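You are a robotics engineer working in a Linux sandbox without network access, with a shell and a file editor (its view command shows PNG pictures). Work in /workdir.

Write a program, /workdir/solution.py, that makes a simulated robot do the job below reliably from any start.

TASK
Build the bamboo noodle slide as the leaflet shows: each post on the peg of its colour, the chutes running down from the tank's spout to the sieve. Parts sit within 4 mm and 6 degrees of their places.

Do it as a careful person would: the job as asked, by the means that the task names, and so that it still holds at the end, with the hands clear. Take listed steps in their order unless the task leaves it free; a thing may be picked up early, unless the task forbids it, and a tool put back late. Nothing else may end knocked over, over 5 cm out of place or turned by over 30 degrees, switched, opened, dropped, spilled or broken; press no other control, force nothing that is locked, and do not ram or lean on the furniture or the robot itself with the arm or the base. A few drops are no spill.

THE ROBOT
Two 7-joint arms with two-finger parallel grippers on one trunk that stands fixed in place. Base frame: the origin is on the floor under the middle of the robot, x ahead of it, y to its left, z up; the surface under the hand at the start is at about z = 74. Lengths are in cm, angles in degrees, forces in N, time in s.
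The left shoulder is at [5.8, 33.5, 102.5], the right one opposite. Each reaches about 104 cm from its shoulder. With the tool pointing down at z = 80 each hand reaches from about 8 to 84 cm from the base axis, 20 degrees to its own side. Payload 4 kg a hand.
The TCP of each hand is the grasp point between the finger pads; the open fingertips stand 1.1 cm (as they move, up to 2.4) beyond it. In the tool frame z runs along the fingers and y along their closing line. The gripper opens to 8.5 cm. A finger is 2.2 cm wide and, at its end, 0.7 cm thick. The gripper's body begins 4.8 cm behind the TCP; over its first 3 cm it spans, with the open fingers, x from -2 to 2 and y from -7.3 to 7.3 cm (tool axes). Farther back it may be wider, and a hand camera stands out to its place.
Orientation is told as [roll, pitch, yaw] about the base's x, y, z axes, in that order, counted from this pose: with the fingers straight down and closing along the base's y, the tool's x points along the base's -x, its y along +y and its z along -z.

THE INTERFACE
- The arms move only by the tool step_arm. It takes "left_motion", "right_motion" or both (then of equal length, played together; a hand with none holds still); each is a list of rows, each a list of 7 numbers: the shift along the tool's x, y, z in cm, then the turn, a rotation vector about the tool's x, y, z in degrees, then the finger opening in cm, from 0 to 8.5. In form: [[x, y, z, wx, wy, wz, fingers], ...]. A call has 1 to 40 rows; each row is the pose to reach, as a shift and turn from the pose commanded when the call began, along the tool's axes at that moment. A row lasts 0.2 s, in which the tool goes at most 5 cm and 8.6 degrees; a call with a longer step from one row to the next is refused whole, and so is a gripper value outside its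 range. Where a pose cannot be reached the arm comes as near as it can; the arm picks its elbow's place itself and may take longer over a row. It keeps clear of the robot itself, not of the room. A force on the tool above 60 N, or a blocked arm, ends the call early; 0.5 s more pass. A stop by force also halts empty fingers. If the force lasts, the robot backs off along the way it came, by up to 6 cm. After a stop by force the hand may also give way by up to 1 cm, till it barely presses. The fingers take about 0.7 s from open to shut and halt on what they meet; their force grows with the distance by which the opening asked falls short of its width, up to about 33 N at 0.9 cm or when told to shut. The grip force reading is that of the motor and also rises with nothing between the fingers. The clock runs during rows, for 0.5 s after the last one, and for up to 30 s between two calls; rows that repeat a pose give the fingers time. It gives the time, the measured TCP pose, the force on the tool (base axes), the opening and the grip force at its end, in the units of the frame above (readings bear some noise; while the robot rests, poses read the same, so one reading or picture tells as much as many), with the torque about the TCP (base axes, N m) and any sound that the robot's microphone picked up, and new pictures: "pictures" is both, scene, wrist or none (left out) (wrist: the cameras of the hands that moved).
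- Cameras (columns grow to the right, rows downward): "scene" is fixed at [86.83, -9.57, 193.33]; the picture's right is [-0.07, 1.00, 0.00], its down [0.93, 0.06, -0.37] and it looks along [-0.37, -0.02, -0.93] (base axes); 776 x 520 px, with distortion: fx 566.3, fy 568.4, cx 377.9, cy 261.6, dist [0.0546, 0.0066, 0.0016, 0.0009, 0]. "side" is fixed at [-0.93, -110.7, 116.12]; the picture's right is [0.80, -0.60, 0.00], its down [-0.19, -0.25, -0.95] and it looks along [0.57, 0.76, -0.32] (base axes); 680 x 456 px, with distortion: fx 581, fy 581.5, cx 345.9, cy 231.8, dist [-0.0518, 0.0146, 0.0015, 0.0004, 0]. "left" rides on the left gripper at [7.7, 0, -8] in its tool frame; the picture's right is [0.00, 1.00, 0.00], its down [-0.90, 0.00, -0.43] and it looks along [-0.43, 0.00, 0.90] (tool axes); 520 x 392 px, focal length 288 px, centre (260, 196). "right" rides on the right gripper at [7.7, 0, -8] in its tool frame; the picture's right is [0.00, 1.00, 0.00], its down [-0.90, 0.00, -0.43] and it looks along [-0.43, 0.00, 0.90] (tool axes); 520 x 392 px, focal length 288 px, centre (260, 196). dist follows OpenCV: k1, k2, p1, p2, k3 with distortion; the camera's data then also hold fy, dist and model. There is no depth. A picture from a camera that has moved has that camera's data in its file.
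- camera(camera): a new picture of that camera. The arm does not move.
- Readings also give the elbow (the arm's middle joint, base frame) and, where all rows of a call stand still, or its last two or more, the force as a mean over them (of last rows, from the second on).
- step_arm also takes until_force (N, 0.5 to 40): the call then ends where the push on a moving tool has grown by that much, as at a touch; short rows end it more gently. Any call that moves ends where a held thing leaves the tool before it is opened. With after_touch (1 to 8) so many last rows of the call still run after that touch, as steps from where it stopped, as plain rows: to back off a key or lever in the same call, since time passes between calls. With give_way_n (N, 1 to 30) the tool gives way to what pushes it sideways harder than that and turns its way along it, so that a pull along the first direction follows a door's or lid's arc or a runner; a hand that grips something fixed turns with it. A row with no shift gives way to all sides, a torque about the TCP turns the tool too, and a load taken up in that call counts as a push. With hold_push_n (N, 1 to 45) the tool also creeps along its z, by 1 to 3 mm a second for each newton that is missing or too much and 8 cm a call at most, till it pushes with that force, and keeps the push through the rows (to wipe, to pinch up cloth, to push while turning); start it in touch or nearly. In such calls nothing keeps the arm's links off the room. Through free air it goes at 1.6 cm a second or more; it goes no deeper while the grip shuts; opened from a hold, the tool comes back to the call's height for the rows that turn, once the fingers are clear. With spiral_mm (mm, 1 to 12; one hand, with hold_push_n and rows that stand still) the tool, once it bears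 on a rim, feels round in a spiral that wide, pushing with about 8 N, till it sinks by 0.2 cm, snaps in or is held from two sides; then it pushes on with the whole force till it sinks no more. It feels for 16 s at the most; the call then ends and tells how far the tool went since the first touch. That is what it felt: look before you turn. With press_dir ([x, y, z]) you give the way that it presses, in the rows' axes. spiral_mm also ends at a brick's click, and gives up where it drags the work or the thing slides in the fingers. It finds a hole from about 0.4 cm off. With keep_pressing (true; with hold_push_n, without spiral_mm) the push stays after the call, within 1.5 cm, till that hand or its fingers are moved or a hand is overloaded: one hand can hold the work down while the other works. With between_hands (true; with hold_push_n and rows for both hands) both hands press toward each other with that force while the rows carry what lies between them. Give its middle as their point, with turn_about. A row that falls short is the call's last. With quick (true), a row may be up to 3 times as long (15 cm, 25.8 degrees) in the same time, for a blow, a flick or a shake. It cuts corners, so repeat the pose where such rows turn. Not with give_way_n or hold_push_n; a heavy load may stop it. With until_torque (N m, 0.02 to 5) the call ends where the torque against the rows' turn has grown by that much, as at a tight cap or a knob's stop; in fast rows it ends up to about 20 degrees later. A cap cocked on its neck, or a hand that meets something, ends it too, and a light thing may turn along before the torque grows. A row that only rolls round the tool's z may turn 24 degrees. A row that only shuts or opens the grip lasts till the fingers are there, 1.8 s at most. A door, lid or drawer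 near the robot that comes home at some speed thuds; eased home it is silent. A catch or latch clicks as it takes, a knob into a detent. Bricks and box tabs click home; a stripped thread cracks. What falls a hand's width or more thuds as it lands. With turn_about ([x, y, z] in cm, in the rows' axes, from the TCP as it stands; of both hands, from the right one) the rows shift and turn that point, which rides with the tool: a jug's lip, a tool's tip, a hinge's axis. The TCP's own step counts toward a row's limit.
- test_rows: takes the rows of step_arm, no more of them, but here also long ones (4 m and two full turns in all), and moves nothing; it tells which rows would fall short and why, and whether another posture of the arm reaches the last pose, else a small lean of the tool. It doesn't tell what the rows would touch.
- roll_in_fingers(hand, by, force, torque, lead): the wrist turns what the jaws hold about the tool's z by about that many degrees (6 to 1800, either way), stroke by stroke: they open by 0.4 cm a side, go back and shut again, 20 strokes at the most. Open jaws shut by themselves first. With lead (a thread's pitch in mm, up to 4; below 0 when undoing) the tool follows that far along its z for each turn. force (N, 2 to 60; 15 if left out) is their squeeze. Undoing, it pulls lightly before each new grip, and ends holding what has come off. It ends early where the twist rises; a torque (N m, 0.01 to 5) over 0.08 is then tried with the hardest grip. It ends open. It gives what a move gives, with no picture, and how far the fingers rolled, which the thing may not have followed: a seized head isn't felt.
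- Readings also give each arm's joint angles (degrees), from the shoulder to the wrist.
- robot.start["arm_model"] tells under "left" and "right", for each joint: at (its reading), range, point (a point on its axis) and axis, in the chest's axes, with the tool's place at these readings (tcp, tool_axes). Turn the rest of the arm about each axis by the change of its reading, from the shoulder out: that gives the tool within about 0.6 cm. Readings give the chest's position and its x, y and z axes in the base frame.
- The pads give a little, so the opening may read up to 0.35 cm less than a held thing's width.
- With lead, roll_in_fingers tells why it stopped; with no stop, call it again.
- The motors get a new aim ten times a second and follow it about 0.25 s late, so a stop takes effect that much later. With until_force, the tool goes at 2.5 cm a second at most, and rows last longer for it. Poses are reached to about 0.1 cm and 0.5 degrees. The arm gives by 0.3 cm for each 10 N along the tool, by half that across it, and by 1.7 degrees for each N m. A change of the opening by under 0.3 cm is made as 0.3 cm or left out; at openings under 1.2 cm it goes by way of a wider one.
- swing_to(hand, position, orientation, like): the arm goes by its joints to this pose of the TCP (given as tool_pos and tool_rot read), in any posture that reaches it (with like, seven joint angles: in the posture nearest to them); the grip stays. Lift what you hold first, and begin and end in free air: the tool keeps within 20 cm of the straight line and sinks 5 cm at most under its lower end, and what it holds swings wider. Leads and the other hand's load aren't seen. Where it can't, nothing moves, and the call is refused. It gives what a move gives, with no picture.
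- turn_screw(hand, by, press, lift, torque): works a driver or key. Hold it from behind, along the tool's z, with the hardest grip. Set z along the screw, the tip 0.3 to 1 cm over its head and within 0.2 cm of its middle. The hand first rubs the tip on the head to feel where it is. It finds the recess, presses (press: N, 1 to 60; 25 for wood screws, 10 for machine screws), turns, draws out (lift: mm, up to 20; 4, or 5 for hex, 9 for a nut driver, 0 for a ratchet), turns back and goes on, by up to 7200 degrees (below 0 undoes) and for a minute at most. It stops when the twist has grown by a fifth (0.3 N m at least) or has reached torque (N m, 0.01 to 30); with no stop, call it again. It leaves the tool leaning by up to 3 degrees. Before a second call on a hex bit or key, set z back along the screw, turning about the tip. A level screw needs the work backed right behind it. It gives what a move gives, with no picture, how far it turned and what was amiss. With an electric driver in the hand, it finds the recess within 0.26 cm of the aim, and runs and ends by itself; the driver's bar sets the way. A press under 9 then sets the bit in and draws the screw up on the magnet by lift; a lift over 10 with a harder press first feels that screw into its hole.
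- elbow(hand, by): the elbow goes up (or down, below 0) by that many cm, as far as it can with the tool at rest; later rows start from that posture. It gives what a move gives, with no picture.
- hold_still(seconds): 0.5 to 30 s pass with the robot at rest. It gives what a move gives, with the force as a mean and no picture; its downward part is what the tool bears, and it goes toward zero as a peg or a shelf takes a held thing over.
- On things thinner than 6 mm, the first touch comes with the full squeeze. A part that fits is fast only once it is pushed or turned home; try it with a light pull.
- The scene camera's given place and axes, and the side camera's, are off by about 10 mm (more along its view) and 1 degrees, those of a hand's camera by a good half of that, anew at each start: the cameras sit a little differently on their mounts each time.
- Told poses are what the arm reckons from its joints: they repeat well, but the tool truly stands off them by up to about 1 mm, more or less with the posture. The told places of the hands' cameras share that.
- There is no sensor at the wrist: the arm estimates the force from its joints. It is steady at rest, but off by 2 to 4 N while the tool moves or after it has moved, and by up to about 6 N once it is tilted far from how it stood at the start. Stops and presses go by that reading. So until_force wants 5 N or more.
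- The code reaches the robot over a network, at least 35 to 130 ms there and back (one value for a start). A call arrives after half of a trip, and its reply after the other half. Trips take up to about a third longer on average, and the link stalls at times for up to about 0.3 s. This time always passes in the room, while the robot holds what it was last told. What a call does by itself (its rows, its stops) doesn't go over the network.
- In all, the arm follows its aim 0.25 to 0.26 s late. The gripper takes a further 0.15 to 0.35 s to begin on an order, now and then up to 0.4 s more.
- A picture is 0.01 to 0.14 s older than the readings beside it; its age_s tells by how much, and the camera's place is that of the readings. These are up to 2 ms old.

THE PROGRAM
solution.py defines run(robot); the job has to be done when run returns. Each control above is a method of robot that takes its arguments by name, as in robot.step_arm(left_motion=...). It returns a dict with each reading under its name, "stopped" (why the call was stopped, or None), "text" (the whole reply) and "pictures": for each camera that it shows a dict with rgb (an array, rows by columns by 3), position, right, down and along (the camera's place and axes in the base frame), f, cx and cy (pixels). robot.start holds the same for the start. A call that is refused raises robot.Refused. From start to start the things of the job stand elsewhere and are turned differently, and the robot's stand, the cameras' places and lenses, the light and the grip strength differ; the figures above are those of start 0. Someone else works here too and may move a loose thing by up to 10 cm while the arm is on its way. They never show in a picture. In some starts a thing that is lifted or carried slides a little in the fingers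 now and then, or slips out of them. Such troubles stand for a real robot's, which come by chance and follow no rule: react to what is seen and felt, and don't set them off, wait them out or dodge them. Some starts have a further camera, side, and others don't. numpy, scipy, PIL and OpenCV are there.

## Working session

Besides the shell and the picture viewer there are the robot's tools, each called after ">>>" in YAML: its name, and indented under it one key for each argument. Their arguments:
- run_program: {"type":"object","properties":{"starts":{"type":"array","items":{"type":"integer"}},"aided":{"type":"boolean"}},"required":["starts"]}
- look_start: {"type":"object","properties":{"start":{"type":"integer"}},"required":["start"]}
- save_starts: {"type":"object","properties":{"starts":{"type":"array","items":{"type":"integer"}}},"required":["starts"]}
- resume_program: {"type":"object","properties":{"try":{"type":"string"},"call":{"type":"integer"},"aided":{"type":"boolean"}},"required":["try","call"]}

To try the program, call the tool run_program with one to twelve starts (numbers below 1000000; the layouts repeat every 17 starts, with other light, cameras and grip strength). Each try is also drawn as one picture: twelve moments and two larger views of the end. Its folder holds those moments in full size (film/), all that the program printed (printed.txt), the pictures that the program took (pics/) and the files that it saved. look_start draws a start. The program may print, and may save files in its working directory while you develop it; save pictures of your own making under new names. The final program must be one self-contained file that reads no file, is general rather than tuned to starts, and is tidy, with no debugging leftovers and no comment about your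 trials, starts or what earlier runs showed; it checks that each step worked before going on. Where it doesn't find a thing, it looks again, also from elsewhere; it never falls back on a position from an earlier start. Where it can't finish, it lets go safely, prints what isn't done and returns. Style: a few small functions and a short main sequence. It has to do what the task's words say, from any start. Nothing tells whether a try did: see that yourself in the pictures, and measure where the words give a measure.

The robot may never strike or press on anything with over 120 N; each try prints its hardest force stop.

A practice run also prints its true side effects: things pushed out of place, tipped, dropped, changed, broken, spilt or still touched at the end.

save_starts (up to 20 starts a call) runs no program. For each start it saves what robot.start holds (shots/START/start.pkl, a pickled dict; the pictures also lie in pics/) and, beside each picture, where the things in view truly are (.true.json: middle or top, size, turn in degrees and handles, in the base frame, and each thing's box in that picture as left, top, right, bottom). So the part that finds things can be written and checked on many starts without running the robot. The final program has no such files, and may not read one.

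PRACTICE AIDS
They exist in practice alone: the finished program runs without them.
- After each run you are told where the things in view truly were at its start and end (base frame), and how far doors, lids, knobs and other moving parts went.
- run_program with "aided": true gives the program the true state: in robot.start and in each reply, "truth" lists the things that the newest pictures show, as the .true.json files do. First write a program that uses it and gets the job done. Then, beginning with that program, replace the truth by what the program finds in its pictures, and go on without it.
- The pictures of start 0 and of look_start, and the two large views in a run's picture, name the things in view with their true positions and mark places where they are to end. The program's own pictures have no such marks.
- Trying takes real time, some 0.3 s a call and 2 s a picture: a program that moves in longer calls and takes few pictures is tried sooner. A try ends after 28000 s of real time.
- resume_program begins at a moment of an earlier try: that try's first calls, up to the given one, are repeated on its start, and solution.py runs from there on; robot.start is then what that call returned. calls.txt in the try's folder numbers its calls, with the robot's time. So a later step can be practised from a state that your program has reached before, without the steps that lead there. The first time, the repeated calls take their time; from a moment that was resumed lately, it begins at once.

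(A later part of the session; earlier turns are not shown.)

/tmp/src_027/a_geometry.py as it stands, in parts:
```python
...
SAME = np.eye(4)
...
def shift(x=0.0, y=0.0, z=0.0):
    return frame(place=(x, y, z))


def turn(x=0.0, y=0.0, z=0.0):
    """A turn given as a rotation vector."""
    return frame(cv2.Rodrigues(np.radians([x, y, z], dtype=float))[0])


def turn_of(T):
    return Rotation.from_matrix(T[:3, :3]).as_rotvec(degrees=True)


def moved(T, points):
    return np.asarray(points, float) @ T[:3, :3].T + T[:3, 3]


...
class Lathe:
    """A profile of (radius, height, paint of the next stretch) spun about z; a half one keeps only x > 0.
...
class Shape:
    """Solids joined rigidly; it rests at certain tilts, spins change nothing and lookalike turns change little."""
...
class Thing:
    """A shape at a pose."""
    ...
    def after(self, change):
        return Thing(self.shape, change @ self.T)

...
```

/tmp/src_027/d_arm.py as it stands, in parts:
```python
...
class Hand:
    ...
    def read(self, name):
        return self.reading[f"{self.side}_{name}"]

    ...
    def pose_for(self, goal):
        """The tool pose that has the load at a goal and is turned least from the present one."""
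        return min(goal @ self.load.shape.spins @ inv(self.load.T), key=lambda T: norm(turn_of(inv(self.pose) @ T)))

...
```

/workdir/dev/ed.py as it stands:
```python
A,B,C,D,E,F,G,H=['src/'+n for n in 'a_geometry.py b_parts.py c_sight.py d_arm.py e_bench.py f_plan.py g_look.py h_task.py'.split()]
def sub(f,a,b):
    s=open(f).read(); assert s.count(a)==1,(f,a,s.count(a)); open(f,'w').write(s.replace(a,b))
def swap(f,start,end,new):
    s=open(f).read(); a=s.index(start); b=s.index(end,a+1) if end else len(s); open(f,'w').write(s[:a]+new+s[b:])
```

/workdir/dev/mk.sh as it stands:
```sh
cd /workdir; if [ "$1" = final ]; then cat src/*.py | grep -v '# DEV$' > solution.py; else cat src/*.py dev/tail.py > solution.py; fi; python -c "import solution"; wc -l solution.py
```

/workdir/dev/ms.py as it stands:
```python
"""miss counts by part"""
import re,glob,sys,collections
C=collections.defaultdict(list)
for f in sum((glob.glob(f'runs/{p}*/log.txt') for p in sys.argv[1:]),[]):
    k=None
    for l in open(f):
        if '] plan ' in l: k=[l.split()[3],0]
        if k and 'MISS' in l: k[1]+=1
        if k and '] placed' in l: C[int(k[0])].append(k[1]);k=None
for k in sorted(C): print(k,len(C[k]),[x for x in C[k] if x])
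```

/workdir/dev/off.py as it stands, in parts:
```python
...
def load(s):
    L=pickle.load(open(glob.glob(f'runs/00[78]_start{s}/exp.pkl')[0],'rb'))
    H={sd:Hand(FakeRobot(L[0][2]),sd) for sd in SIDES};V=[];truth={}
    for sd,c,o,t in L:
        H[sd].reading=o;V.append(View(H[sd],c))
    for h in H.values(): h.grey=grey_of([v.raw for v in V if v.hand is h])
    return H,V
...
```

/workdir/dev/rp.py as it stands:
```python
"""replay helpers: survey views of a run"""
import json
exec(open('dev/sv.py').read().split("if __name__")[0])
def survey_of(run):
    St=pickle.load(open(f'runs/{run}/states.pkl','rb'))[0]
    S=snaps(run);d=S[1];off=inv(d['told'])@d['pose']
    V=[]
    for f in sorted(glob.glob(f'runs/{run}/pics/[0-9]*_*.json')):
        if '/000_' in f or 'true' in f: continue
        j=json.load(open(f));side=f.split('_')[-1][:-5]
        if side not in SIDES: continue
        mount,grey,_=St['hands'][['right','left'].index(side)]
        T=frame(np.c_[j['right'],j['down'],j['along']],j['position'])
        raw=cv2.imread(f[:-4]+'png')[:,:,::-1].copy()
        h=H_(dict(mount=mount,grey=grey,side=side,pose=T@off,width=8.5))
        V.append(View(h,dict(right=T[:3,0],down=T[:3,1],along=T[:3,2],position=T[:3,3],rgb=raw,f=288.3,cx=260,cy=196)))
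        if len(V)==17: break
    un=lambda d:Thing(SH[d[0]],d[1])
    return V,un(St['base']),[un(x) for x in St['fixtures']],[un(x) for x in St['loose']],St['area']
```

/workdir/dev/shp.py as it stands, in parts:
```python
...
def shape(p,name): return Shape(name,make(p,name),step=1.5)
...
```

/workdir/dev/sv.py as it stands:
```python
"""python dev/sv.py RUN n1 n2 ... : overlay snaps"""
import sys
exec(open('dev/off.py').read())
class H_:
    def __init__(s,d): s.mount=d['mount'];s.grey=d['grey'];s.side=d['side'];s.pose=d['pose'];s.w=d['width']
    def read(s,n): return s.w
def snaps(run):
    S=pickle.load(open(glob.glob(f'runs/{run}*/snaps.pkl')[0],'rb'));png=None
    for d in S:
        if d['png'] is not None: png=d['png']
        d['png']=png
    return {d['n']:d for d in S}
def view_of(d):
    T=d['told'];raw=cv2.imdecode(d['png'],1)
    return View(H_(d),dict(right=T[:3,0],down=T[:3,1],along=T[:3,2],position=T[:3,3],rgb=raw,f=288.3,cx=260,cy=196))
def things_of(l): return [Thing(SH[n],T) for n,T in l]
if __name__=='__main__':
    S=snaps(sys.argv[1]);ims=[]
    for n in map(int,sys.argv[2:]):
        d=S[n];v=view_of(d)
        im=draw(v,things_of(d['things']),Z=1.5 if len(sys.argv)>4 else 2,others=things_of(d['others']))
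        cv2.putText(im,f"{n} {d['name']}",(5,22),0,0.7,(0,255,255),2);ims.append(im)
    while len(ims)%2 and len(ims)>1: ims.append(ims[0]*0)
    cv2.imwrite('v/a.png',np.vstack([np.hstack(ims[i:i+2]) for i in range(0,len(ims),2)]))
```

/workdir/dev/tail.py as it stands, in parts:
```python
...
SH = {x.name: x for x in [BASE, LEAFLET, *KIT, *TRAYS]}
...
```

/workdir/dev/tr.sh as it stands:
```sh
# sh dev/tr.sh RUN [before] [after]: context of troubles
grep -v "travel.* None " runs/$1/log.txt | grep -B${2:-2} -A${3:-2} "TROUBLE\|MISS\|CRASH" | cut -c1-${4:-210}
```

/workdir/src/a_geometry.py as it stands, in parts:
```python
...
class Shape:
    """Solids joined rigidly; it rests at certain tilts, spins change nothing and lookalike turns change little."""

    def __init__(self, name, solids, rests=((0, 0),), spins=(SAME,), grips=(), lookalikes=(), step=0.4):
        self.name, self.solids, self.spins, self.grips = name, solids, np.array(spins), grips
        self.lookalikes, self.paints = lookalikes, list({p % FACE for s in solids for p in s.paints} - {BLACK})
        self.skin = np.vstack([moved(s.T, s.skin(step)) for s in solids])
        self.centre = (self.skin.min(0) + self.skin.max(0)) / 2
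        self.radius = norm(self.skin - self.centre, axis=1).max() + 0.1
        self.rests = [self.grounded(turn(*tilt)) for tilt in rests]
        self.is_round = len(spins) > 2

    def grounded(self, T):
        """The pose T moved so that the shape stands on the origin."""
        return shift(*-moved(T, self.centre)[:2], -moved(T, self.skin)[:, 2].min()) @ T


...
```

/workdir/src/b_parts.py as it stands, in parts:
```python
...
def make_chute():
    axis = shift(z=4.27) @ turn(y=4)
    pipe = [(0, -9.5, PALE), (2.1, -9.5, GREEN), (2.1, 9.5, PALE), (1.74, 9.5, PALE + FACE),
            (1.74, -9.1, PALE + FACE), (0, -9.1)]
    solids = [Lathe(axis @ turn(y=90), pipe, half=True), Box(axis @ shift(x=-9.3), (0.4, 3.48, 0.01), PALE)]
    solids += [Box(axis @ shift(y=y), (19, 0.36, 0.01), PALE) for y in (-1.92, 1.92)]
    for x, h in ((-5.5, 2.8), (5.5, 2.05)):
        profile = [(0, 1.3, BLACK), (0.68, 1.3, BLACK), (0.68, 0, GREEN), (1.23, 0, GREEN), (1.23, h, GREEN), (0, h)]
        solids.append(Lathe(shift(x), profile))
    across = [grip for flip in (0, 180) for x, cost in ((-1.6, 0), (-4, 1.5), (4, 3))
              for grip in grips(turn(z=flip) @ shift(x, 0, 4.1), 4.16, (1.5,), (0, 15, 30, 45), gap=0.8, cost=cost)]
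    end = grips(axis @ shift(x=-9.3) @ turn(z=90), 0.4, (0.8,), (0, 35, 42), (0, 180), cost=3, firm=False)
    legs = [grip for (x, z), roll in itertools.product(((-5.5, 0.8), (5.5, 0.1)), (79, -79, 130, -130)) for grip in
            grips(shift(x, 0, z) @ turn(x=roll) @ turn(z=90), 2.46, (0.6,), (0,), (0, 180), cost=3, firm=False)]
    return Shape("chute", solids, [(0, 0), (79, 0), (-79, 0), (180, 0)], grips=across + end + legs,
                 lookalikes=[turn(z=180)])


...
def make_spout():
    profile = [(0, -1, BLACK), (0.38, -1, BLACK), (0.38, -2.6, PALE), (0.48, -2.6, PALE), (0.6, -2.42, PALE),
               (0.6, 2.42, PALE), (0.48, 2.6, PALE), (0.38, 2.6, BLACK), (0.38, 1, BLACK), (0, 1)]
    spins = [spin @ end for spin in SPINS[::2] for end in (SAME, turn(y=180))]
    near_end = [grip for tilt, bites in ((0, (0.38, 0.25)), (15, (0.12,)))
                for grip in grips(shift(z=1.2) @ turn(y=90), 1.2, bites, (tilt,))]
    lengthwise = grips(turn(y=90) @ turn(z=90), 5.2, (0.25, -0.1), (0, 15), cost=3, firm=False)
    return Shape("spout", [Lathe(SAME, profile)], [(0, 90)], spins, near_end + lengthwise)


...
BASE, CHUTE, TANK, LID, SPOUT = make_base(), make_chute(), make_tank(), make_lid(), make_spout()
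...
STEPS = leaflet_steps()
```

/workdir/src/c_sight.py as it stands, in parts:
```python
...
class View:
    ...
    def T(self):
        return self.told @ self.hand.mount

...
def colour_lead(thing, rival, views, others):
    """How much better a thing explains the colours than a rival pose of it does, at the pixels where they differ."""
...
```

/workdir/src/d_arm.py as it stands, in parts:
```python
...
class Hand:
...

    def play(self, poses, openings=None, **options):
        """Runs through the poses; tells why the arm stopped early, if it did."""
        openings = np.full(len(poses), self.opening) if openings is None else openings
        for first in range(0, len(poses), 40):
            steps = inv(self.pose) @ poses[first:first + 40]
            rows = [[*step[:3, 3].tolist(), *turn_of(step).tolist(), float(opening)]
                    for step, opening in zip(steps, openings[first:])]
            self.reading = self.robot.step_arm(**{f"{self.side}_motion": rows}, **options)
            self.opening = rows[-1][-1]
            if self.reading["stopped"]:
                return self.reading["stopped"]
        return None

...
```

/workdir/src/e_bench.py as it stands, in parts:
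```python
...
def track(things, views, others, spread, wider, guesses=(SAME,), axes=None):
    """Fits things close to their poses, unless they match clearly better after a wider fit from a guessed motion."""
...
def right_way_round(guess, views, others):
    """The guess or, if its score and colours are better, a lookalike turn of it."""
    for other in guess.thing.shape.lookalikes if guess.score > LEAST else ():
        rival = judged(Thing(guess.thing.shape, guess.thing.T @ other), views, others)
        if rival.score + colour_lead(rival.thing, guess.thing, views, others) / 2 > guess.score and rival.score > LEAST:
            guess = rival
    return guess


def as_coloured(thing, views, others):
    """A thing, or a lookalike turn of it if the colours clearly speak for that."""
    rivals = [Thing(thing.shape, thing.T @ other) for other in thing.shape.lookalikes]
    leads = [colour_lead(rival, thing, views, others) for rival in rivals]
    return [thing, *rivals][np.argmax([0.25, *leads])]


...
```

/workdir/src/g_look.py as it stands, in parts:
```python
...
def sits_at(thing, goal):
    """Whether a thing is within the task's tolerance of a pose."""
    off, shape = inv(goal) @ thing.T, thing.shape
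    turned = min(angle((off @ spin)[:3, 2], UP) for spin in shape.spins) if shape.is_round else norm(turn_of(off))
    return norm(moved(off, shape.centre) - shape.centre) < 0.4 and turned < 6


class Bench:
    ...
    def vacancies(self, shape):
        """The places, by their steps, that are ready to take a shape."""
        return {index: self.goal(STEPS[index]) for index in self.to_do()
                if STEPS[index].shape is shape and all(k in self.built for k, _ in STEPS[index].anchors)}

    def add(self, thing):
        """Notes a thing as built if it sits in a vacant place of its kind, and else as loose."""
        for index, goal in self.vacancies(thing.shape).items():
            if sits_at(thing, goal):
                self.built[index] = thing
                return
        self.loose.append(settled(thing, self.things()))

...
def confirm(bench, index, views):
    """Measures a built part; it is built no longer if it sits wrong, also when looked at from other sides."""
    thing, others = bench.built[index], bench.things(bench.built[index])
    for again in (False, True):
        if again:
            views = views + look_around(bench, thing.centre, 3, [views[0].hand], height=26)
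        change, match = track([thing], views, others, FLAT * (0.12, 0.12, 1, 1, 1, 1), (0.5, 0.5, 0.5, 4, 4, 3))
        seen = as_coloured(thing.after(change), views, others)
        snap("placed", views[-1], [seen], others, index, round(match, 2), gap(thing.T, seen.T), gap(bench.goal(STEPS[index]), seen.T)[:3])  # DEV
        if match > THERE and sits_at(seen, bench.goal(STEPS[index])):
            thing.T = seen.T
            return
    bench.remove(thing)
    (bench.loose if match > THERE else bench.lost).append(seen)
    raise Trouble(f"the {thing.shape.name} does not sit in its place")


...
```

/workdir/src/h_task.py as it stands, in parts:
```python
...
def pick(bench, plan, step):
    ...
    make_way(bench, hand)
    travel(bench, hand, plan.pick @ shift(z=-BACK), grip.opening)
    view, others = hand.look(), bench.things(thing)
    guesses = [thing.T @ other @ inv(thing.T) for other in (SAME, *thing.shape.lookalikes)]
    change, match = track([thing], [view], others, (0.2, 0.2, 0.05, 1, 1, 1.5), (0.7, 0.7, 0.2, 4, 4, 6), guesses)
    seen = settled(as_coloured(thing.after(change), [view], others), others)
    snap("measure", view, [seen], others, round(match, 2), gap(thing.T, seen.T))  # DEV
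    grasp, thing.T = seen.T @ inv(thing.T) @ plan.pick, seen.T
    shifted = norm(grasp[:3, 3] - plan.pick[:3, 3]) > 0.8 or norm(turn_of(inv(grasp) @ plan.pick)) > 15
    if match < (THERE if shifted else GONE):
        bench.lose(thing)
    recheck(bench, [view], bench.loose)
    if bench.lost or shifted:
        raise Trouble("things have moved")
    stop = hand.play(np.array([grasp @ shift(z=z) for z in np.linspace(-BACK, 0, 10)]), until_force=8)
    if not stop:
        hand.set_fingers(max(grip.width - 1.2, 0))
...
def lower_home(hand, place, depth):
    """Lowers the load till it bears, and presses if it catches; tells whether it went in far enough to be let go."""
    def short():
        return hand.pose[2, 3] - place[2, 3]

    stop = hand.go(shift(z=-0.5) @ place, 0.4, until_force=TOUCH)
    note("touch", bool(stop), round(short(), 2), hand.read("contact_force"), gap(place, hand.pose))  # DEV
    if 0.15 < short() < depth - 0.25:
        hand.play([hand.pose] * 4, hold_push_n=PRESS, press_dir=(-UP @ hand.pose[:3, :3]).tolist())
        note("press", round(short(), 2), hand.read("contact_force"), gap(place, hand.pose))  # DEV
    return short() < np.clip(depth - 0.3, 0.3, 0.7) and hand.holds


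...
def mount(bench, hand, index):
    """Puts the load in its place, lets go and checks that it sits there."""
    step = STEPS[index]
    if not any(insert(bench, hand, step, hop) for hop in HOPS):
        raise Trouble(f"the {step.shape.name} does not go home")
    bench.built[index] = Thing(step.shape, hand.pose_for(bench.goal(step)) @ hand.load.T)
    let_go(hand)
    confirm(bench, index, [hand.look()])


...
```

```bash
cd /workdir; grep -n -B5 -A5 "TROUBLE" runs/029_start38/log.txt | cut -c1-260; sh dev/tr.sh 029_start42 4 5 230 | head -60; python dev/ms.py 029 2>&1 | tail -30
```

```text
253-[260 642s] STEP 17
254-[260 642s] plan 17 left 0.0 spout [63.91 34.02 74.96] yaw 153.9 tilt 99.3 [ 65.28  33.37  76.81   4.11   8.39 154.78] [51.37 -3.42 96.09  0.    0.   91.92] False
255-[261 647s] travel right [ 42. -62. 108.] None [ 0.2   0.01  0.06 -0.2  -0.4   0.4 ] [-52.9  22.4 -21.5  73.9   8.1  85.5  31.8]
256-[262 652s] travel left [65.94 33.05 81.25] None [-0.06 -0.01 -0.    0.14 -0.02 -0.13] [ 3.5 58.3  4.6 55.6 -0.1 74.7 24.3]
257-[263 652s] measure #82 0.72 [ 0.11  0.04 -0.38 -3.88 -8.5  -1.84] spout [64.02 34.07 74.57] yaw 63.0 tilt 90.0 
258:[264 652s] TROUBLE 17 row 1 steps farther than a row can; nothing moved
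259-[264 652s] plan 17 left 1.4 spout [64.02 34.07 74.57] yaw 63.0 tilt 90.0 [ 65.08  33.51  76.64   0.35  -0.18 152.97] [51.37 -3.42 96.09  0.    0.   91.92] False
260-[265 654s] travel left [65.07 33.48 81.14] None [-0.02 -0.02 -0.06 -0.27  0.14 -0.13] [ 0.8 50.5  2.2 72.3 -1.3 56.8 28.2]
261-[266 654s] measure #83 0.73 [-0.   -0.01  0.    0.   -0.   -0.04] spout [64.01 34.06 74.57] yaw 62.9 tilt 90.0 
262-[268 659s] grasp None 1.18 1.2 37.1 [0.03 0.01 0.03 0.26 0.09 0.33]
263-[270 666s] travel left [58.41 -2.1  97.26] None [-0.08  0.07  0.09 -0.19 -0.31 -0.2 ] [ 29.8  50.1 -11.3  43.2   8.4  87.6  50.8]
[37 88s] plan 0 right 0.0 tub [ 35.   -49.01  76.85] yaw 179.8 tilt 0.0 [ 38.26 -52.3   78.95   3.34   3.31  44.77] [ 44.12 -15.2   79.75  -0.13   4.7   91.54] False
[39 126s] measure #1 0.5 [-0.02  0.01  0.    0.    0.   -0.02] tub [ 34.97 -48.99  76.85] yaw 179.7 tilt 0.0 
[41 130s] grasp None 0.6 0.93 25.0 [-0.05  0.   -0.07 -0.21  0.07 -0.05]
[43 136s] travel right [ 44.03 -16.38  82.52] stopped in row 16 (right hand): the held thing left the tool; the commanded pose is now the measured one [-2.59  4.28 -1.37  0.37  0.21  3.89] [  26.4   33.6   16.6  104.2  -15.1   48.
[43 136s] TROUBLE 0 the right hand was stopped on its way
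[49 147s] search 0.43 tub [ 45.2  -25.77  77.98] yaw -179.9 tilt 0.4 
[49 147s] plan 0 left 0.5 tub [ 45.2  -25.77  77.65] yaw -179.9 tilt 0.0 [ 46.4  -21.29  79.75  -4.54   1.21 165.06] [ 44.12 -15.2   79.75  -0.13   4.7   91.54] False
[52 161s] measure #2 0.38 [-0.04 -0.15  0.45  0.   -0.   -0.41] tub [ 45.16 -25.92  78.1 ] yaw 179.7 tilt 0.0 
[54 165s] grasp None 0.84 0.93 25.7 [-0.06 -0.09  0.01 -0.12 -0.07  0.25]
[57 169s] load #3 0.45 [ 0.01 -0.06 -0.02 -0.62  0.69 -0.03] 0.84 tub [ 39.53 -15.31  80.3 ] yaw -178.5 tilt 1.1 
--
[83 235s] site #12 0.38 [-0.11 -0.09  0.   -0.    0.    0.02] base [ 47.19 -24.45  75.71] yaw -88.4 tilt 0.0 
[85 240s] touch True 0.1 [1.1 0.7 0.5] [ 0.02 -0.05  0.1  -0.14 -0.08  0.01]
[88 242s] placed #13 2 0.52 [ 0.05 -0.02  0.16 -0.36 -1.24  0.  ] [ 0.05 -0.02  0.16] cup [ 46.92 -28.44  78.04] yaw 31.6 tilt 1.3 
[88 242s] STEP 3
[88 242s] TROUBLE 3 the sieve cannot be reached
[95 270s] search 0.31 sieve [ 35.11 -67.3   76.42] yaw -179.9 tilt 0.6 
[95 270s] TROUBLE 3 the sieve cannot be reached
[101 288s] search 0.31 sieve [ 35.09 -67.29  76.43] yaw -179.9 tilt 0.6 
[101 288s] plan 3 right 7.9 sieve [ 35.09 -67.29  76.37] yaw -179.9 tilt 0.0 [ 35.1  -71.57  79.88   0.     0.   180.11] [ 41.42 -11.67  82.46  -0.    -0.   331.6 ] False
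[103 295s] measure #14 0.52 [ 0.02 -0.02 -0.   -0.    0.   -0.01] sieve [ 35.12 -67.31  76.36] yaw -179.9 tilt 0.0 
[105 299s] grasp None 0.99 1.05 25.8 [ 0.06  0.04  0.02 -0.    0.    0.3 ]
[107 303s] travel right [ 36.06 -19.6   87.24] stopped in row 4 (right hand): the held thing left the tool; the commanded pose is now the measured one [-1.92 48.17  2.21  0.2   0.03 15.2 ] [-45.4  34.6   3.   97.7  -2.2  47.7  50.
[107 303s] TROUBLE 3 the right hand was stopped on its way
[113 315s] search 0.31 sieve [ 35.73 -66.63  76.4 ] yaw -180.0 tilt 0.3 
[113 315s] plan 3 right 7.3 sieve [ 35.73 -66.63  76.36] yaw -180.0 tilt 0.0 [ 35.73 -70.91  79.88   0.    -0.   180.01] [ 41.42 -11.67  82.46  -0.    -0.   331.6 ] False
[115 324s] measure #15 0.52 [ 0.03  0.02  0.   -0.    0.    0.  ] sieve [ 35.76 -66.62  76.36] yaw -180.0 tilt 0.0 
[117 328s] grasp None 1.04 1.05 26.1 [ 0.01 -0.01 -0.04  0.1   0.   -0.09]
[118 329s] TROUBLE 3 the sieve did not lift
[124 346s] search 0.33 sieve [ 36.1  -68.4   76.39] yaw 179.9 tilt 0.5 
[124 346s] plan 3 right 8.7 sieve [ 36.1  -68.4   76.36] yaw 179.9 tilt 0.0 [ 36.09 -72.68  79.88   0.     0.   179.85] [ 41.42 -11.67  82.46  -0.    -0.   331.6 ] False
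[126 355s] measure #16 0.45 [ 0.01 -0.01  0.   -0.   -0.    0.01] sieve [ 36.1  -68.4   76.36] yaw 179.9 tilt 0.0 
[128 360s] grasp None 1.08 1.05 26.1 [-0.08  0.04 -0.04 -0.2   0.1   0.16]
[131 368s] load #17 0.73 [ 0.12  0.   -0.03  0.42 -0.33  0.33] 1.08 sieve [ 34.91 -15.4   83.82] yaw -163.4 tilt 0.7 
--
[153 414s] grasp None 2.39 2.38 26.0 [ 0.06  0.01 -0.05  0.1  -0.1  -0.03]
[157 424s] load #26 0.51 [ 0.12  0.12 -0.09  0.04  0.62  0.03] 2.39 red post [ 38.07 -22.7   82.17] yaw 76.3 tilt 0.5 
[157 424s] site #27 0.31 [-0.16 -0.19  0.   -0.   -0.    0.65] base [ 47.27 -24.47  75.7 ] yaw -88.1 tilt 0.0 
[159 428s] touch True 1.62 [ 2.6 -0.5 -1.5] [ 0.02  0.08  1.62  0.17 -0.08 -0.2 ]
[159 428s] MISS (0, 0)
[162 431s] load #28 0.51 [ 0.02 -0.01  0.01 -0.05 -0.79 -0.03] 2.39 red post [ 38.1  -22.89  82.22] yaw 76.6 tilt 1.1 
[162 431s] site #29 0.3 [-0.01 -0.01  0.   -0.   -0.    0.15] base [ 47.25 -24.46  75.71] yaw -87.9 tilt 0.0 
[164 435s] touch True 1.67 [ 1.5 -0.1 -0.9] [ 0.02  0.04  1.67 -0.01 -0.38  0.07]
[164 435s] MISS (0, 0)
[167 438s] load #30 0.49 [ 0.03  0.02 -0.01  0.   -0.56  0.  ] 2.39 red post [ 38.04 -22.9   82.3 ] yaw 77.2 tilt 0.5 
[167 438s] site #31 0.31 [-0.   -0.01  0.   -0.   -0.   -0.03] base [ 47.25 -24.47  75.71] yaw -88.0 tilt 0.0 
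[169 443s] touch True 0.09 [ 1.9 -1.3  0.4] [-0.01 -0.02  0.09  0.15  0.07 -0.24]
[172 446s] placed #32 5 0.44 [ 0.03  0.23  0.   -0.    0.    0.  ] [0.03 0.23 0.  ] red post [ 38.13 -22.65  78.1 ] yaw 77.0 tilt 0.0 
[172 446s] STEP 6
0 8 []
1 8 []
2 8 []
3 8 []
4 8 []
5 8 [2, 1]
6 8 []
7 8 []
8 10 [3, 3]
9 8 [3]
10 8 []
11 8 []
12 8 []
13 8 []
14 8 []
15 8 []
16 8 []
17 8 [1]
```

```bash
cd /workdir; python dev/sv.py 029_start36 34 37 38 40 42 43; grep -n "placed #[0-9]* [0-5] " runs/029_start36/log.txt runs/029_start42/log.txt | cut -c1-220
```

```text
runs/029_start36/log.txt:51:[52 155s] placed #4 0 0.55 [ 0.03 -0.06  0.    0.    0.    0.  ] [ 0.03 -0.06  0.  ] tub [34.09  0.67 77.65] yaw 165.3 tilt 0.0 
runs/029_start36/log.txt:63:[65 186s] placed #8 1 0.59 [ 0.    0.03  0.    0.   -0.   -0.  ] [0.   0.03 0.  ] cup [42.55 -4.61 77.88] yaw -179.6 tilt 0.0 
runs/029_start36/log.txt:74:[77 207s] placed #12 2 0.57 [ 0.02 -0.01  0.    0.   -0.    0.  ] [ 0.02 -0.01  0.  ] cup [ 41.61 -12.43  77.88] yaw -134.7 tilt 0.0 
runs/029_start36/log.txt:86:[89 234s] placed #17 3 0.76 [ 0.01  0.03  0.13  0.28 -0.02  0.03] [0.01 0.03 0.13] sieve [34.42  0.78 79.08] yaw -179.7 tilt 0.3 
runs/029_start36/log.txt:98:[102 268s] placed #21 4 0.49 [-0.12  0.01 -0.23  0.05 -0.43 -0.07] [-0.12  0.01 -0.23] red post [ 32.44 -17.54  77.87] yaw -179.6 tilt 0.4 
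runs/029_start36/log.txt:109:[114 291s] placed #25 5 0.43 [-0.04 -0.06 -0.    0.    0.    0.  ] [-0.04 -0.06 -0.  ] red post [32.63 -6.67 78.1 ] yaw -179.9 tilt 0.0 
runs/029_start36/log.txt:382:[410 976s] placed #128 1 0.56 [-0.04  0.06 -0.   -0.    0.   -0.  ] [-0.04  0.09 -0.  ] cup [42.62 -4.6  77.87] yaw -179.5 tilt 0.0 
runs/029_start36/log.txt:383:[410 976s] placed #129 2 0.64 [-0.07  0.05 -0.   -0.   -0.   -0.  ] [-0.06  0.04 -0.  ] cup [ 41.67 -12.46  77.87] yaw -134.5 tilt 0.0 
runs/029_start36/log.txt:384:[410 976s] placed #130 3 0.61 [-0.02  0.08 -0.   -0.   -0.   -0.01] [-0.01  0.11  0.13] sieve [34.42  0.73 79.08] yaw -179.5 tilt 0.3 
runs/029_start42/log.txt:61:[62 176s] placed #5 0 0.46 [ 0.05 -0.02  0.17 -0.21 -0.05 -0.11] [ 0.05 -0.02  0.17] tub [ 39.52 -15.55  77.82] yaw -178.7 tilt 0.2 
runs/029_start42/log.txt:73:[75 210s] placed #9 1 0.61 [ 0.04  0.03 -0.    0.   -0.   -0.  ] [ 0.04  0.03 -0.  ] cup [ 47.87 -20.5   77.87] yaw -178.4 tilt 0.0 
runs/029_start42/log.txt:85:[88 242s] placed #13 2 0.52 [ 0.05 -0.02  0.16 -0.36 -1.24  0.  ] [ 0.05 -0.02  0.16] cup [ 46.92 -28.44  78.04] yaw 31.6 tilt 1.3 
runs/029_start42/log.txt:127:[136 376s] placed #20 3 0.71 [-0.07 -0.03  0.    0.    0.   -0.  ] [-0.07 -0.03  0.  ] sieve [ 39.46 -15.36  78.95] yaw -163.4 tilt 0.0 
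runs/029_start42/log.txt:138:[148 398s] placed #24 4 0.46 [-0.05  0.01 -0.    0.    0.   -0.  ] [-0.05  0.01 -0.  ] red post [ 38.48 -33.65  78.1 ] yaw -178.7 tilt 0.0 
runs/029_start42/log.txt:162:[172 446s] placed #32 5 0.44 [ 0.03  0.23  0.   -0.    0.    0.  ] [0.03 0.23 0.  ] red post [ 38.13 -22.65  78.1 ] yaw 77.0 tilt 0.0 
runs/029_start42/log.txt:319:[338 800s] placed #95 1 0.66 [-0.07  0.   -0.   -0.   -0.   -0.  ] [-0.03  0.03 -0.  ] cup [ 47.8  -20.5   77.87] yaw -178.3 tilt 0.0 
runs/029_start42/log.txt:320:[338 800s] placed #96 2 0.55 [-0.02 -0.   -0.    0.    0.    0.01] [ 0.03 -0.02  0.16] cup [ 47.04 -28.37  78.04] yaw 31.7 tilt 1.3 
runs/029_start42/log.txt:321:[338 800s] placed #97 3 0.66 [-0.01  0.01  0.    0.    0.    0.  ] [-0.08 -0.01  0.  ] sieve [ 39.42 -15.39  78.95] yaw -163.3 tilt 0.0 
```

View /workdir/v/a.png

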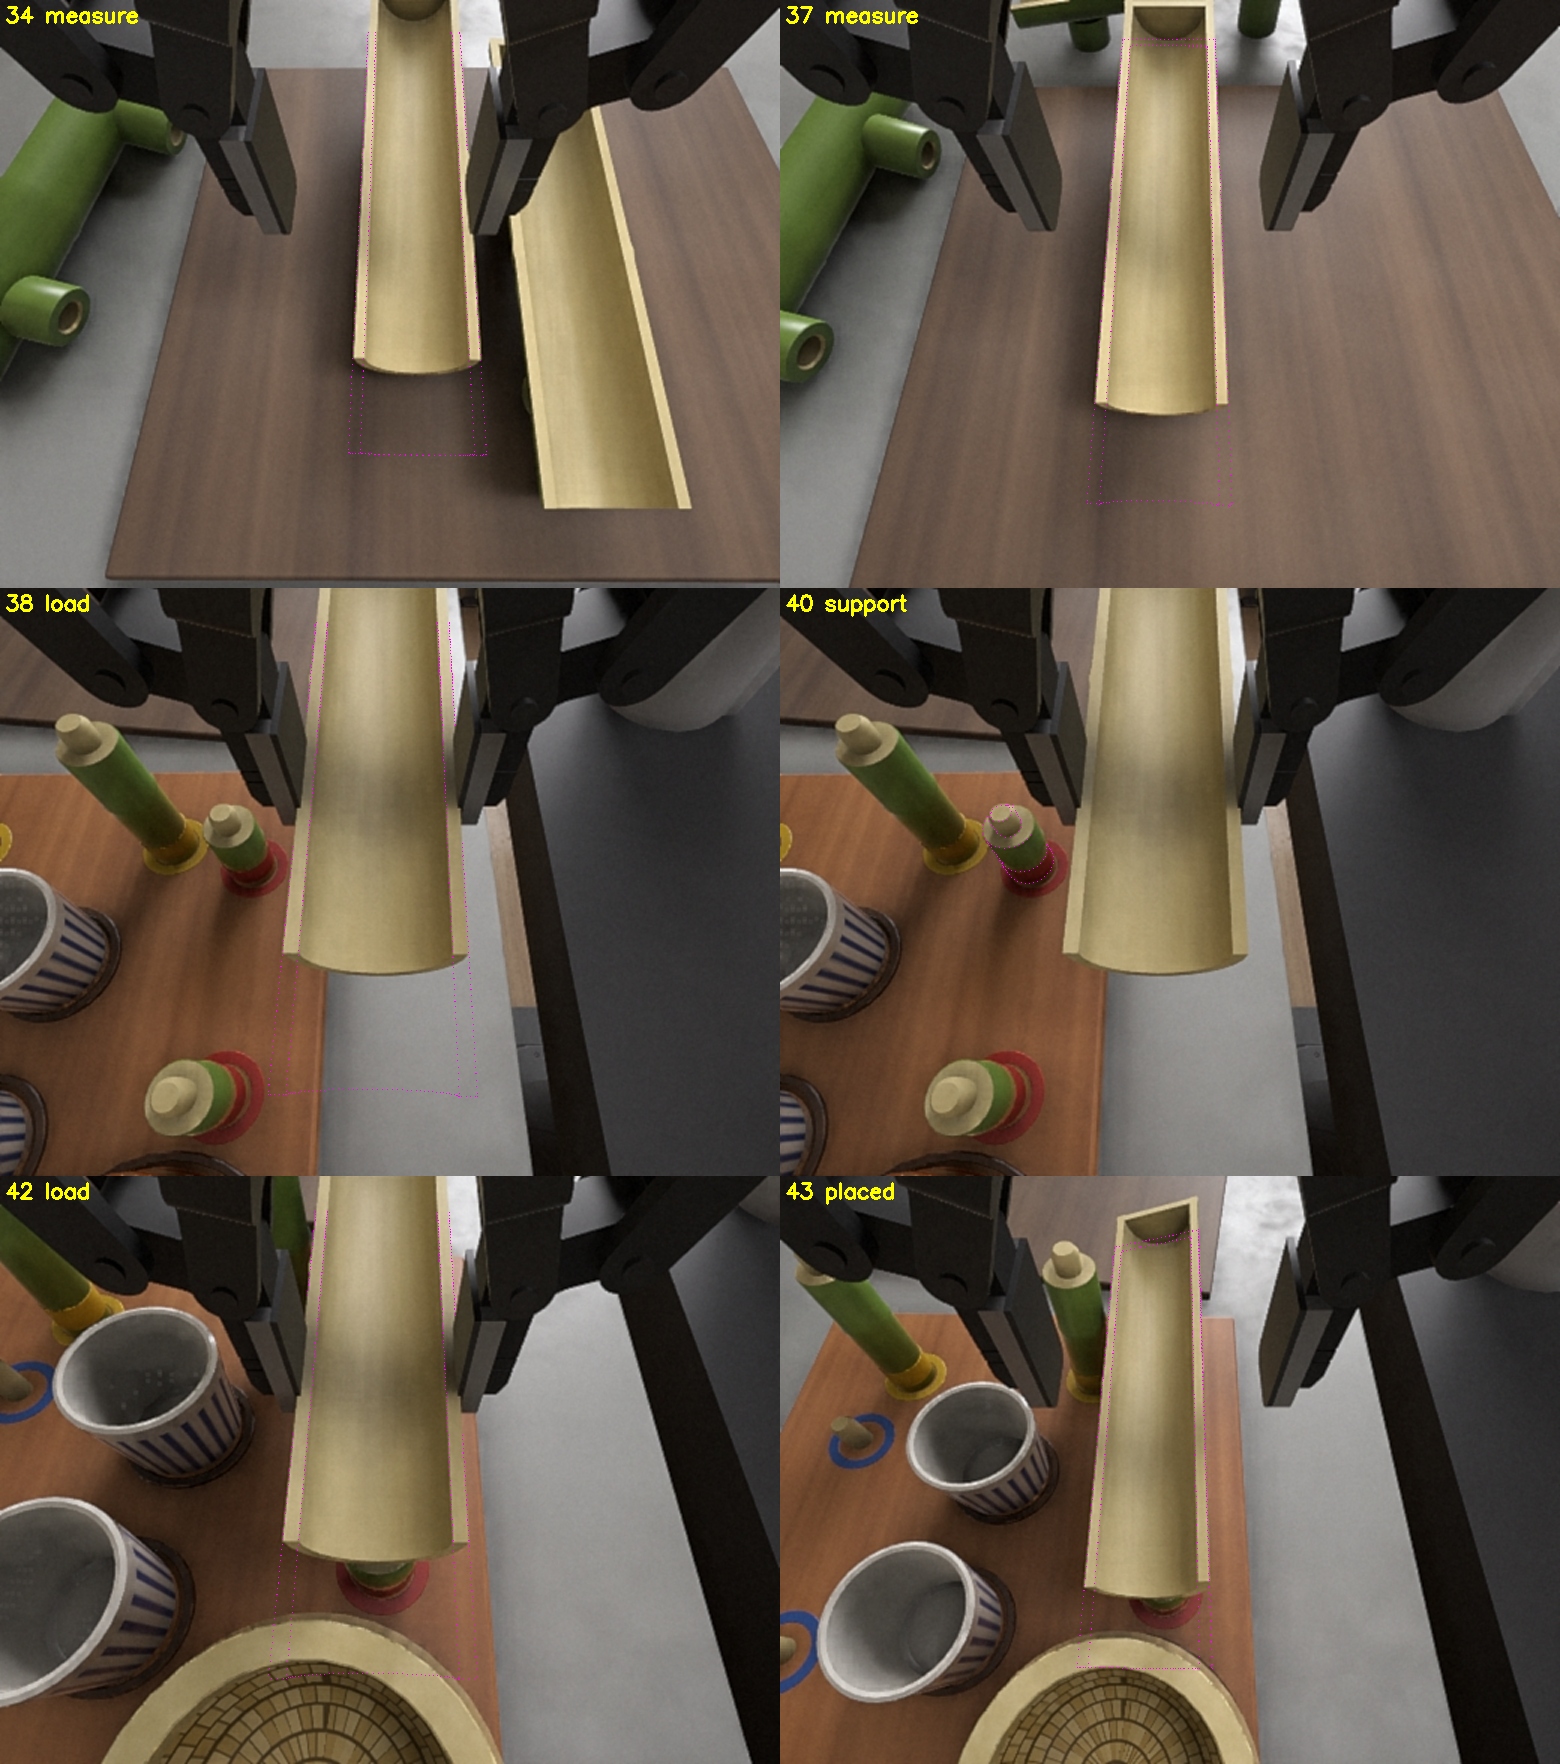

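```bash
cd /workdir; cat runs/02[3-9]*/log.txt | grep " touch " | awk '{print $4, $5}' | sort -k2 -g | head -14 | tr '\n' ';'; python - <<'E'
exec(open('dev/ed.py').read())
sub(B,"lookalikes=[turn(z=180)])","lookalikes=[turn(z=180), *(shift(x) for x in (-4.5, -2, 2, 4.5))])")
sub(B,'''    return Shape("spout", [Lathe(SAME, profile)], [(0, 90)], spins, near_end + lengthwise)''','''    return Shape("spout", [Lathe(SAME, profile)], [(0, 90)], spins, near_end + lengthwise,
                 lookalikes=[shift(z=z) for z in (-2, 2)])''')
sub(A,"spins change nothing and lookalike turns change little","spins change nothing and lookalike moves change little")
sub(E,"a lookalike turn of it.\"\"\"","a lookalike of it.\"\"\"")
sub(E,"or a lookalike turn of it if","or a lookalike of it if")
sub(H,"norm(turn_of(inv(grasp) @ plan.pick)) > 15","norm(turn_of(inv(grasp) @ plan.pick)) > 7")
sub(H,"    return short() < np.clip(depth - 0.3, 0.3, 0.7) and hand.holds","    return -0.45 < short() < np.clip(depth - 0.3, 0.3, 0.7) and hand.holds")
sub(H,"tells whether it went in far enough to be let go","tells whether it is home and can be let go")
sub(G,'''    def add(self, thing):
        """Notes a thing as built if it sits in a vacant place of its kind, and else as loose."""
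        for index, goal in self.vacancies(thing.shape).items():
            if sits_at(thing, goal):
                self.built[index] = thing
                return
''','''    def seat(self, index, thing):
        """Notes a thing as built, level and at the height of its place."""
        goal = self.goal(STEPS[index])
        self.built[index] = Thing(thing.shape, shift(*(thing.centre - moved(goal, thing.shape.centre))[:2]) @ goal)

    def add(self, thing):
        """Notes a thing as built if it sits in a vacant place of its kind, and else as loose."""
        for index, goal in self.vacancies(thing.shape).items():
            if sits_at(thing, goal):
                return self.seat(index, thing)
''')
sub(G,'''            thing.T = seen.T
            return
''','''            return bench.seat(index, seen)
''')
sub(H,"    bench.built[index] = Thing(step.shape, hand.pose_for(bench.goal(step)) @ hand.load.T)\n","    bench.built[index] = Thing(step.shape, bench.goal(step))\n")
E
grep -n pose_for src/*.py
cat > dev/t32.py <<'E'
"""false switches of as_coloured / track with lookalikes in close-ups"""
exec(open('dev/rp.py').read())
for run in sorted(os.listdir('runs')):
    if run<'025' or not os.path.exists(f'runs/{run}/snaps.pkl'): continue
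    out=[]
    for d in snaps(run).values():
        if d['name'] in('measure','placed') and SH[d['things'][0][0]].lookalikes:
            v=view_of(d);th=things_of(d['things'])[0];o=things_of(d['others'])
            l=[colour_lead(Thing(th.shape,th.T@T),th,[v],o) for T in th.shape.lookalikes]
            if max(l)>0.05: out.append(f"#{d['n']} {d['name']} {th.shape.name} {np.round(l,2)}")
            if d['name']=='measure' and th.shape is not TANK:
                guesses = [th.T @ other @ inv(th.T) for other in (SAME, *th.shape.lookalikes)]
                c,m=track([th],[v],o,(0.2, 0.2, 0.05, 1, 1, 1.5), (0.7, 0.7, 0.2, 4, 4, 6), guesses)
                if norm(th.after(c).centre-th.centre)>0.3: out.append(f"#{d['n']} track {th.shape.name} {(th.after(c).centre-th.centre).round(1)} {m:.2f}")
    print(run,out,flush=True)
E
export OMP_NUM_THREADS=1 OPENBLAS_NUM_THREADS=1; time python dev/t32.py
```

```text
False -0.59;False -0.25;False -0.19;True -0.17;False -0.16;False -0.16;False -0.16;True -0.16;False -0.15;True -0.15;True -0.15;True -0.15;True -0.15;True -0.14;src/d_arm.py:104:    def pose_for(self, goal):
025_start21 []
025_start23 []
025_start24 ['#125 placed spout [ 0.07 -0.06]']
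025_start25 ['#84 measure spout [ 0.17 -0.09]']
025_start26 []
025_start27 []
026_start28 []
026_start29 ['#59 placed chute [-0.49 -0.83 -0.57  0.21 -0.55]', '#82 placed chute [-0.42 -0.8  -0.51  0.06 -0.38]', '#107 placed chute [-0.19 -0.29  0.08 -0.26 -0.47]']
026_start30 []
026_start31 ['#115 placed spout [-0.02  0.07]']
026_start32 ['#80 measure chute [ 0.17 -0.87 -0.78 -0.21 -0.3 ]']
026_start33 []
027_start32 []
027_start33 []
027_start34 []
027_start35 ['#95 placed spout [ 0.06 -0.26]']
027_start36 ['#89 measure tank [-0.06 -0.14 -0.06 -0.15 -0.02  0.41]', '#94 placed tank [-0.06 -0.1   0.04 -0.11  0.18  0.68]']
027_start37 []
028_start32 []
029_start36 ['#34 measure chute [-0.47 -0.03  0.66 -0.68 -0.76]', '#34 track chute [-0.4 -2.9  0.1] 0.59', '#37 measure chute [-0.61 -0.08  0.56 -0.67 -0.75]', '#37 track chute [-0.3 -2.8  0.1] 0.67', '#43 placed chute [-0.62  0.03  0.45 -0.54 -0.62]', '#44 placed chute [-0.43  0.07  0.55 -0.59 -0.62]', '#45 measure chute [-0.35  0.26  0.51 -0.59 -0.58]', '#45 track chute [ 0.  -2.5 -0. ] 0.76', '#51 placed chute [ 0.05  0.1  -0.05 -0.11 -0.04]', '#52 placed chute [ 0.01  0.09  0.08 -0.15 -0.21]', '#135 placed spout [-0.07  0.07]']
029_start38 []
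029_start39 []
029_start40 ['#40 measure chute [ 0.07  0.42  0.29 -0.51 -0.52]']
029_start41 ['#71 measure tank [0.02 0.01 0.   0.02 0.04 0.15]']
029_start42 []
029_start43 []
029_start44 []
real	1m45.987s
user	1m46.444s
sys	0m2.036s
```

```bash
cd /workdir; python - <<'E'
exec(open('dev/ed.py').read())
swap(D,"    def pose_for","    def play","")
sub(E,"[0.25, *leads]","[0.3, *leads]")
E
sh dev/tr.sh 029_start40 2 6 200 | head -24; sh dev/tr.sh 029_start41 2 6 200 | head -24; grep -n "pose_for" dev/*.py | head
```

```text
[134 354s] site #28 0.37 [-0.02  0.04  0.    0.   -0.   -0.12] base [ 46.59 -23.21  75.71] yaw -90.2 tilt 0.0 
[136 359s] touch True 1.72 [-2.9 -0.5  2.8] [ 0.01 -0.02  1.72 -0.05  0.21  0.09]
[136 359s] MISS (0, 0)
[139 362s] load #29 0.48 [-0.    0.   -0.01 -0.02  0.05  0.  ] 2.4 red post [ 37.56 -21.22  82.26] yaw -135.7 tilt 0.2 
[139 362s] site #30 0.38 [ 0.   -0.    0.    0.   -0.    0.01] base [ 46.59 -23.21  75.71] yaw -90.2 tilt 0.0 
[141 367s] touch True 0.09 [-1.4 -0.4  3.1] [-0.07 -0.02  0.09 -0.1   0.12  0.08]
[144 370s] placed #31 5 0.42 [-0.04 -0.01 -0.   -0.   -0.    0.  ] [-0.04 -0.01 -0.  ] red post [ 37.48 -21.26  78.1 ] yaw -135.2 tilt 0.0 
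[144 370s] STEP 6
[144 370s] plan 6 right 0.0 yellow post [50.98  4.27 79.2 ] yaw 180.0 tilt 0.0 [ 50.98   4.27  81.52   0.    -0.   239.97] [ 52.98 -33.74  82.32   0.    -0.   269.76] False
--
[171 435s] plan 8 right 3.3 chute [ 46.94 -55.05  77.27] yaw 92.0 tilt 0.0 [ 46.87 -53.18  79.62 -14.99  -0.51 271.96] [ 37.4  -25.03  84.42 -15.     0.06 269.78] False
[174 449s] measure #40 0.17 [ 0.81 -0.93 -0.    0.    0.   -3.63] chute [ 47.74 -55.98  77.27] yaw 88.3 tilt 0.0 
[174 449s] TROUBLE 8 things have moved
[181 465s] search 0.57 chute [ 37.37 -57.48  77.33] yaw 80.6 tilt 0.8 
[181 465s] plan 8 right 0.9 chute [ 37.37 -57.48  77.27] yaw 80.6 tilt 0.0 [ 37.64 -55.83  79.65   0.     0.   260.61] [ 37.4  -25.23  84.45   0.    -0.   269.78] False
[184 478s] measure #41 0.69 [ 0.01  0.06 -0.   -0.   -0.    0.16] chute [ 37.38 -57.42  77.27] yaw 80.8 tilt 0.0 
[186 482s] grasp None 4.16 4.16 29.3 [ 0.06  0.03 -0.1  -0.05  0.31 -0.04]
[189 488s] load #42 0.65 [-0.09 -0.02  0.05  0.04  1.65 -0.1 ] 4.16 chute [ 30.49 -30.84  85.37] yaw 90.0 tilt 1.8 
[189 488s] site #43 0.34 [ 0.17 -0.08 -0.   -0.    0.   -0.04] base [ 46.7  -23.29  75.71] yaw -90.2 tilt 0.0 
--
[189 488s] support #45 0.39 [ 0.02 -0.01 -0.   -0.   -0.    0.  ] red post [ 37.6  -21.36  78.1 ] yaw -135.2 tilt 0.0 
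[191 493s] touch True 0.99 [0.2 0.2 0.9] [ 0.05 -0.06  0.99 -0.25 -0.16 -0.07]
[191 493s] MISS (0, 0)
[194 497s] load #46 0.64 [-0.03 -0.   -0.1  -0.24  4.35  0.06] 4.16 chute [ 30.64 -30.81  85.45] yaw 89.6 tilt 4.4 
[234 557s] plan 15 left 0.0 tank [44.07 40.82 78.  ] yaw 2.7 tilt 0.0 [ 43.25  40.78  80.96   0.     0.   152.67] [51.57  3.2  97.56 -0.    0.   59.34] False
[237 567s] measure #71 0.03 [  1.27   1.07   0.15   1.27  -2.76 -32.21] tank [45.02 41.41 78.18] yaw -29.6 tilt 3.0 
[237 567s] TROUBLE 15 things have moved
[243 588s] search 0.5 tank [29.77 43.68 77.7 ] yaw -123.8 tilt 90.1 
[243 588s] plan 15 left 8.4 tank [29.77 43.68 77.68] yaw -123.8 tilt 90.1 [ 27.4   45.39  77.09 -34.69 -61.31 498.67] [51.56  2.97 97.52 20.   -0.23 89.34] False
[246 600s] measure #72 0.65 [-0.02 -0.02  0.    0.12 -0.09  0.13] tank [29.75 43.65 77.68] yaw -123.7 tilt 90.1 
[248 605s] grasp None 5.63 5.78 34.7 [-0.01  0.02 -0.03  0.09 -0.19  0.26]
[253 624s] load #73 0.66 [-0.1   0.02 -0.05 -0.23  0.17  0.06] 5.63 tank [51.43  4.96 98.03] yaw -90.9 tilt 0.3 
[253 624s] site #74 0.57 [-0.03  0.06  0.   -0.    0.    0.24] base [43.14 -8.85 75.71] yaw -91.2 tilt 0.0 
```

```bash
cd /workdir; sh dev/mk.sh; awk 'length>120' src/*.py | grep -v DEV; python -c "exec(open('solution.py').read())"
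```

```text
1984 solution.py
```

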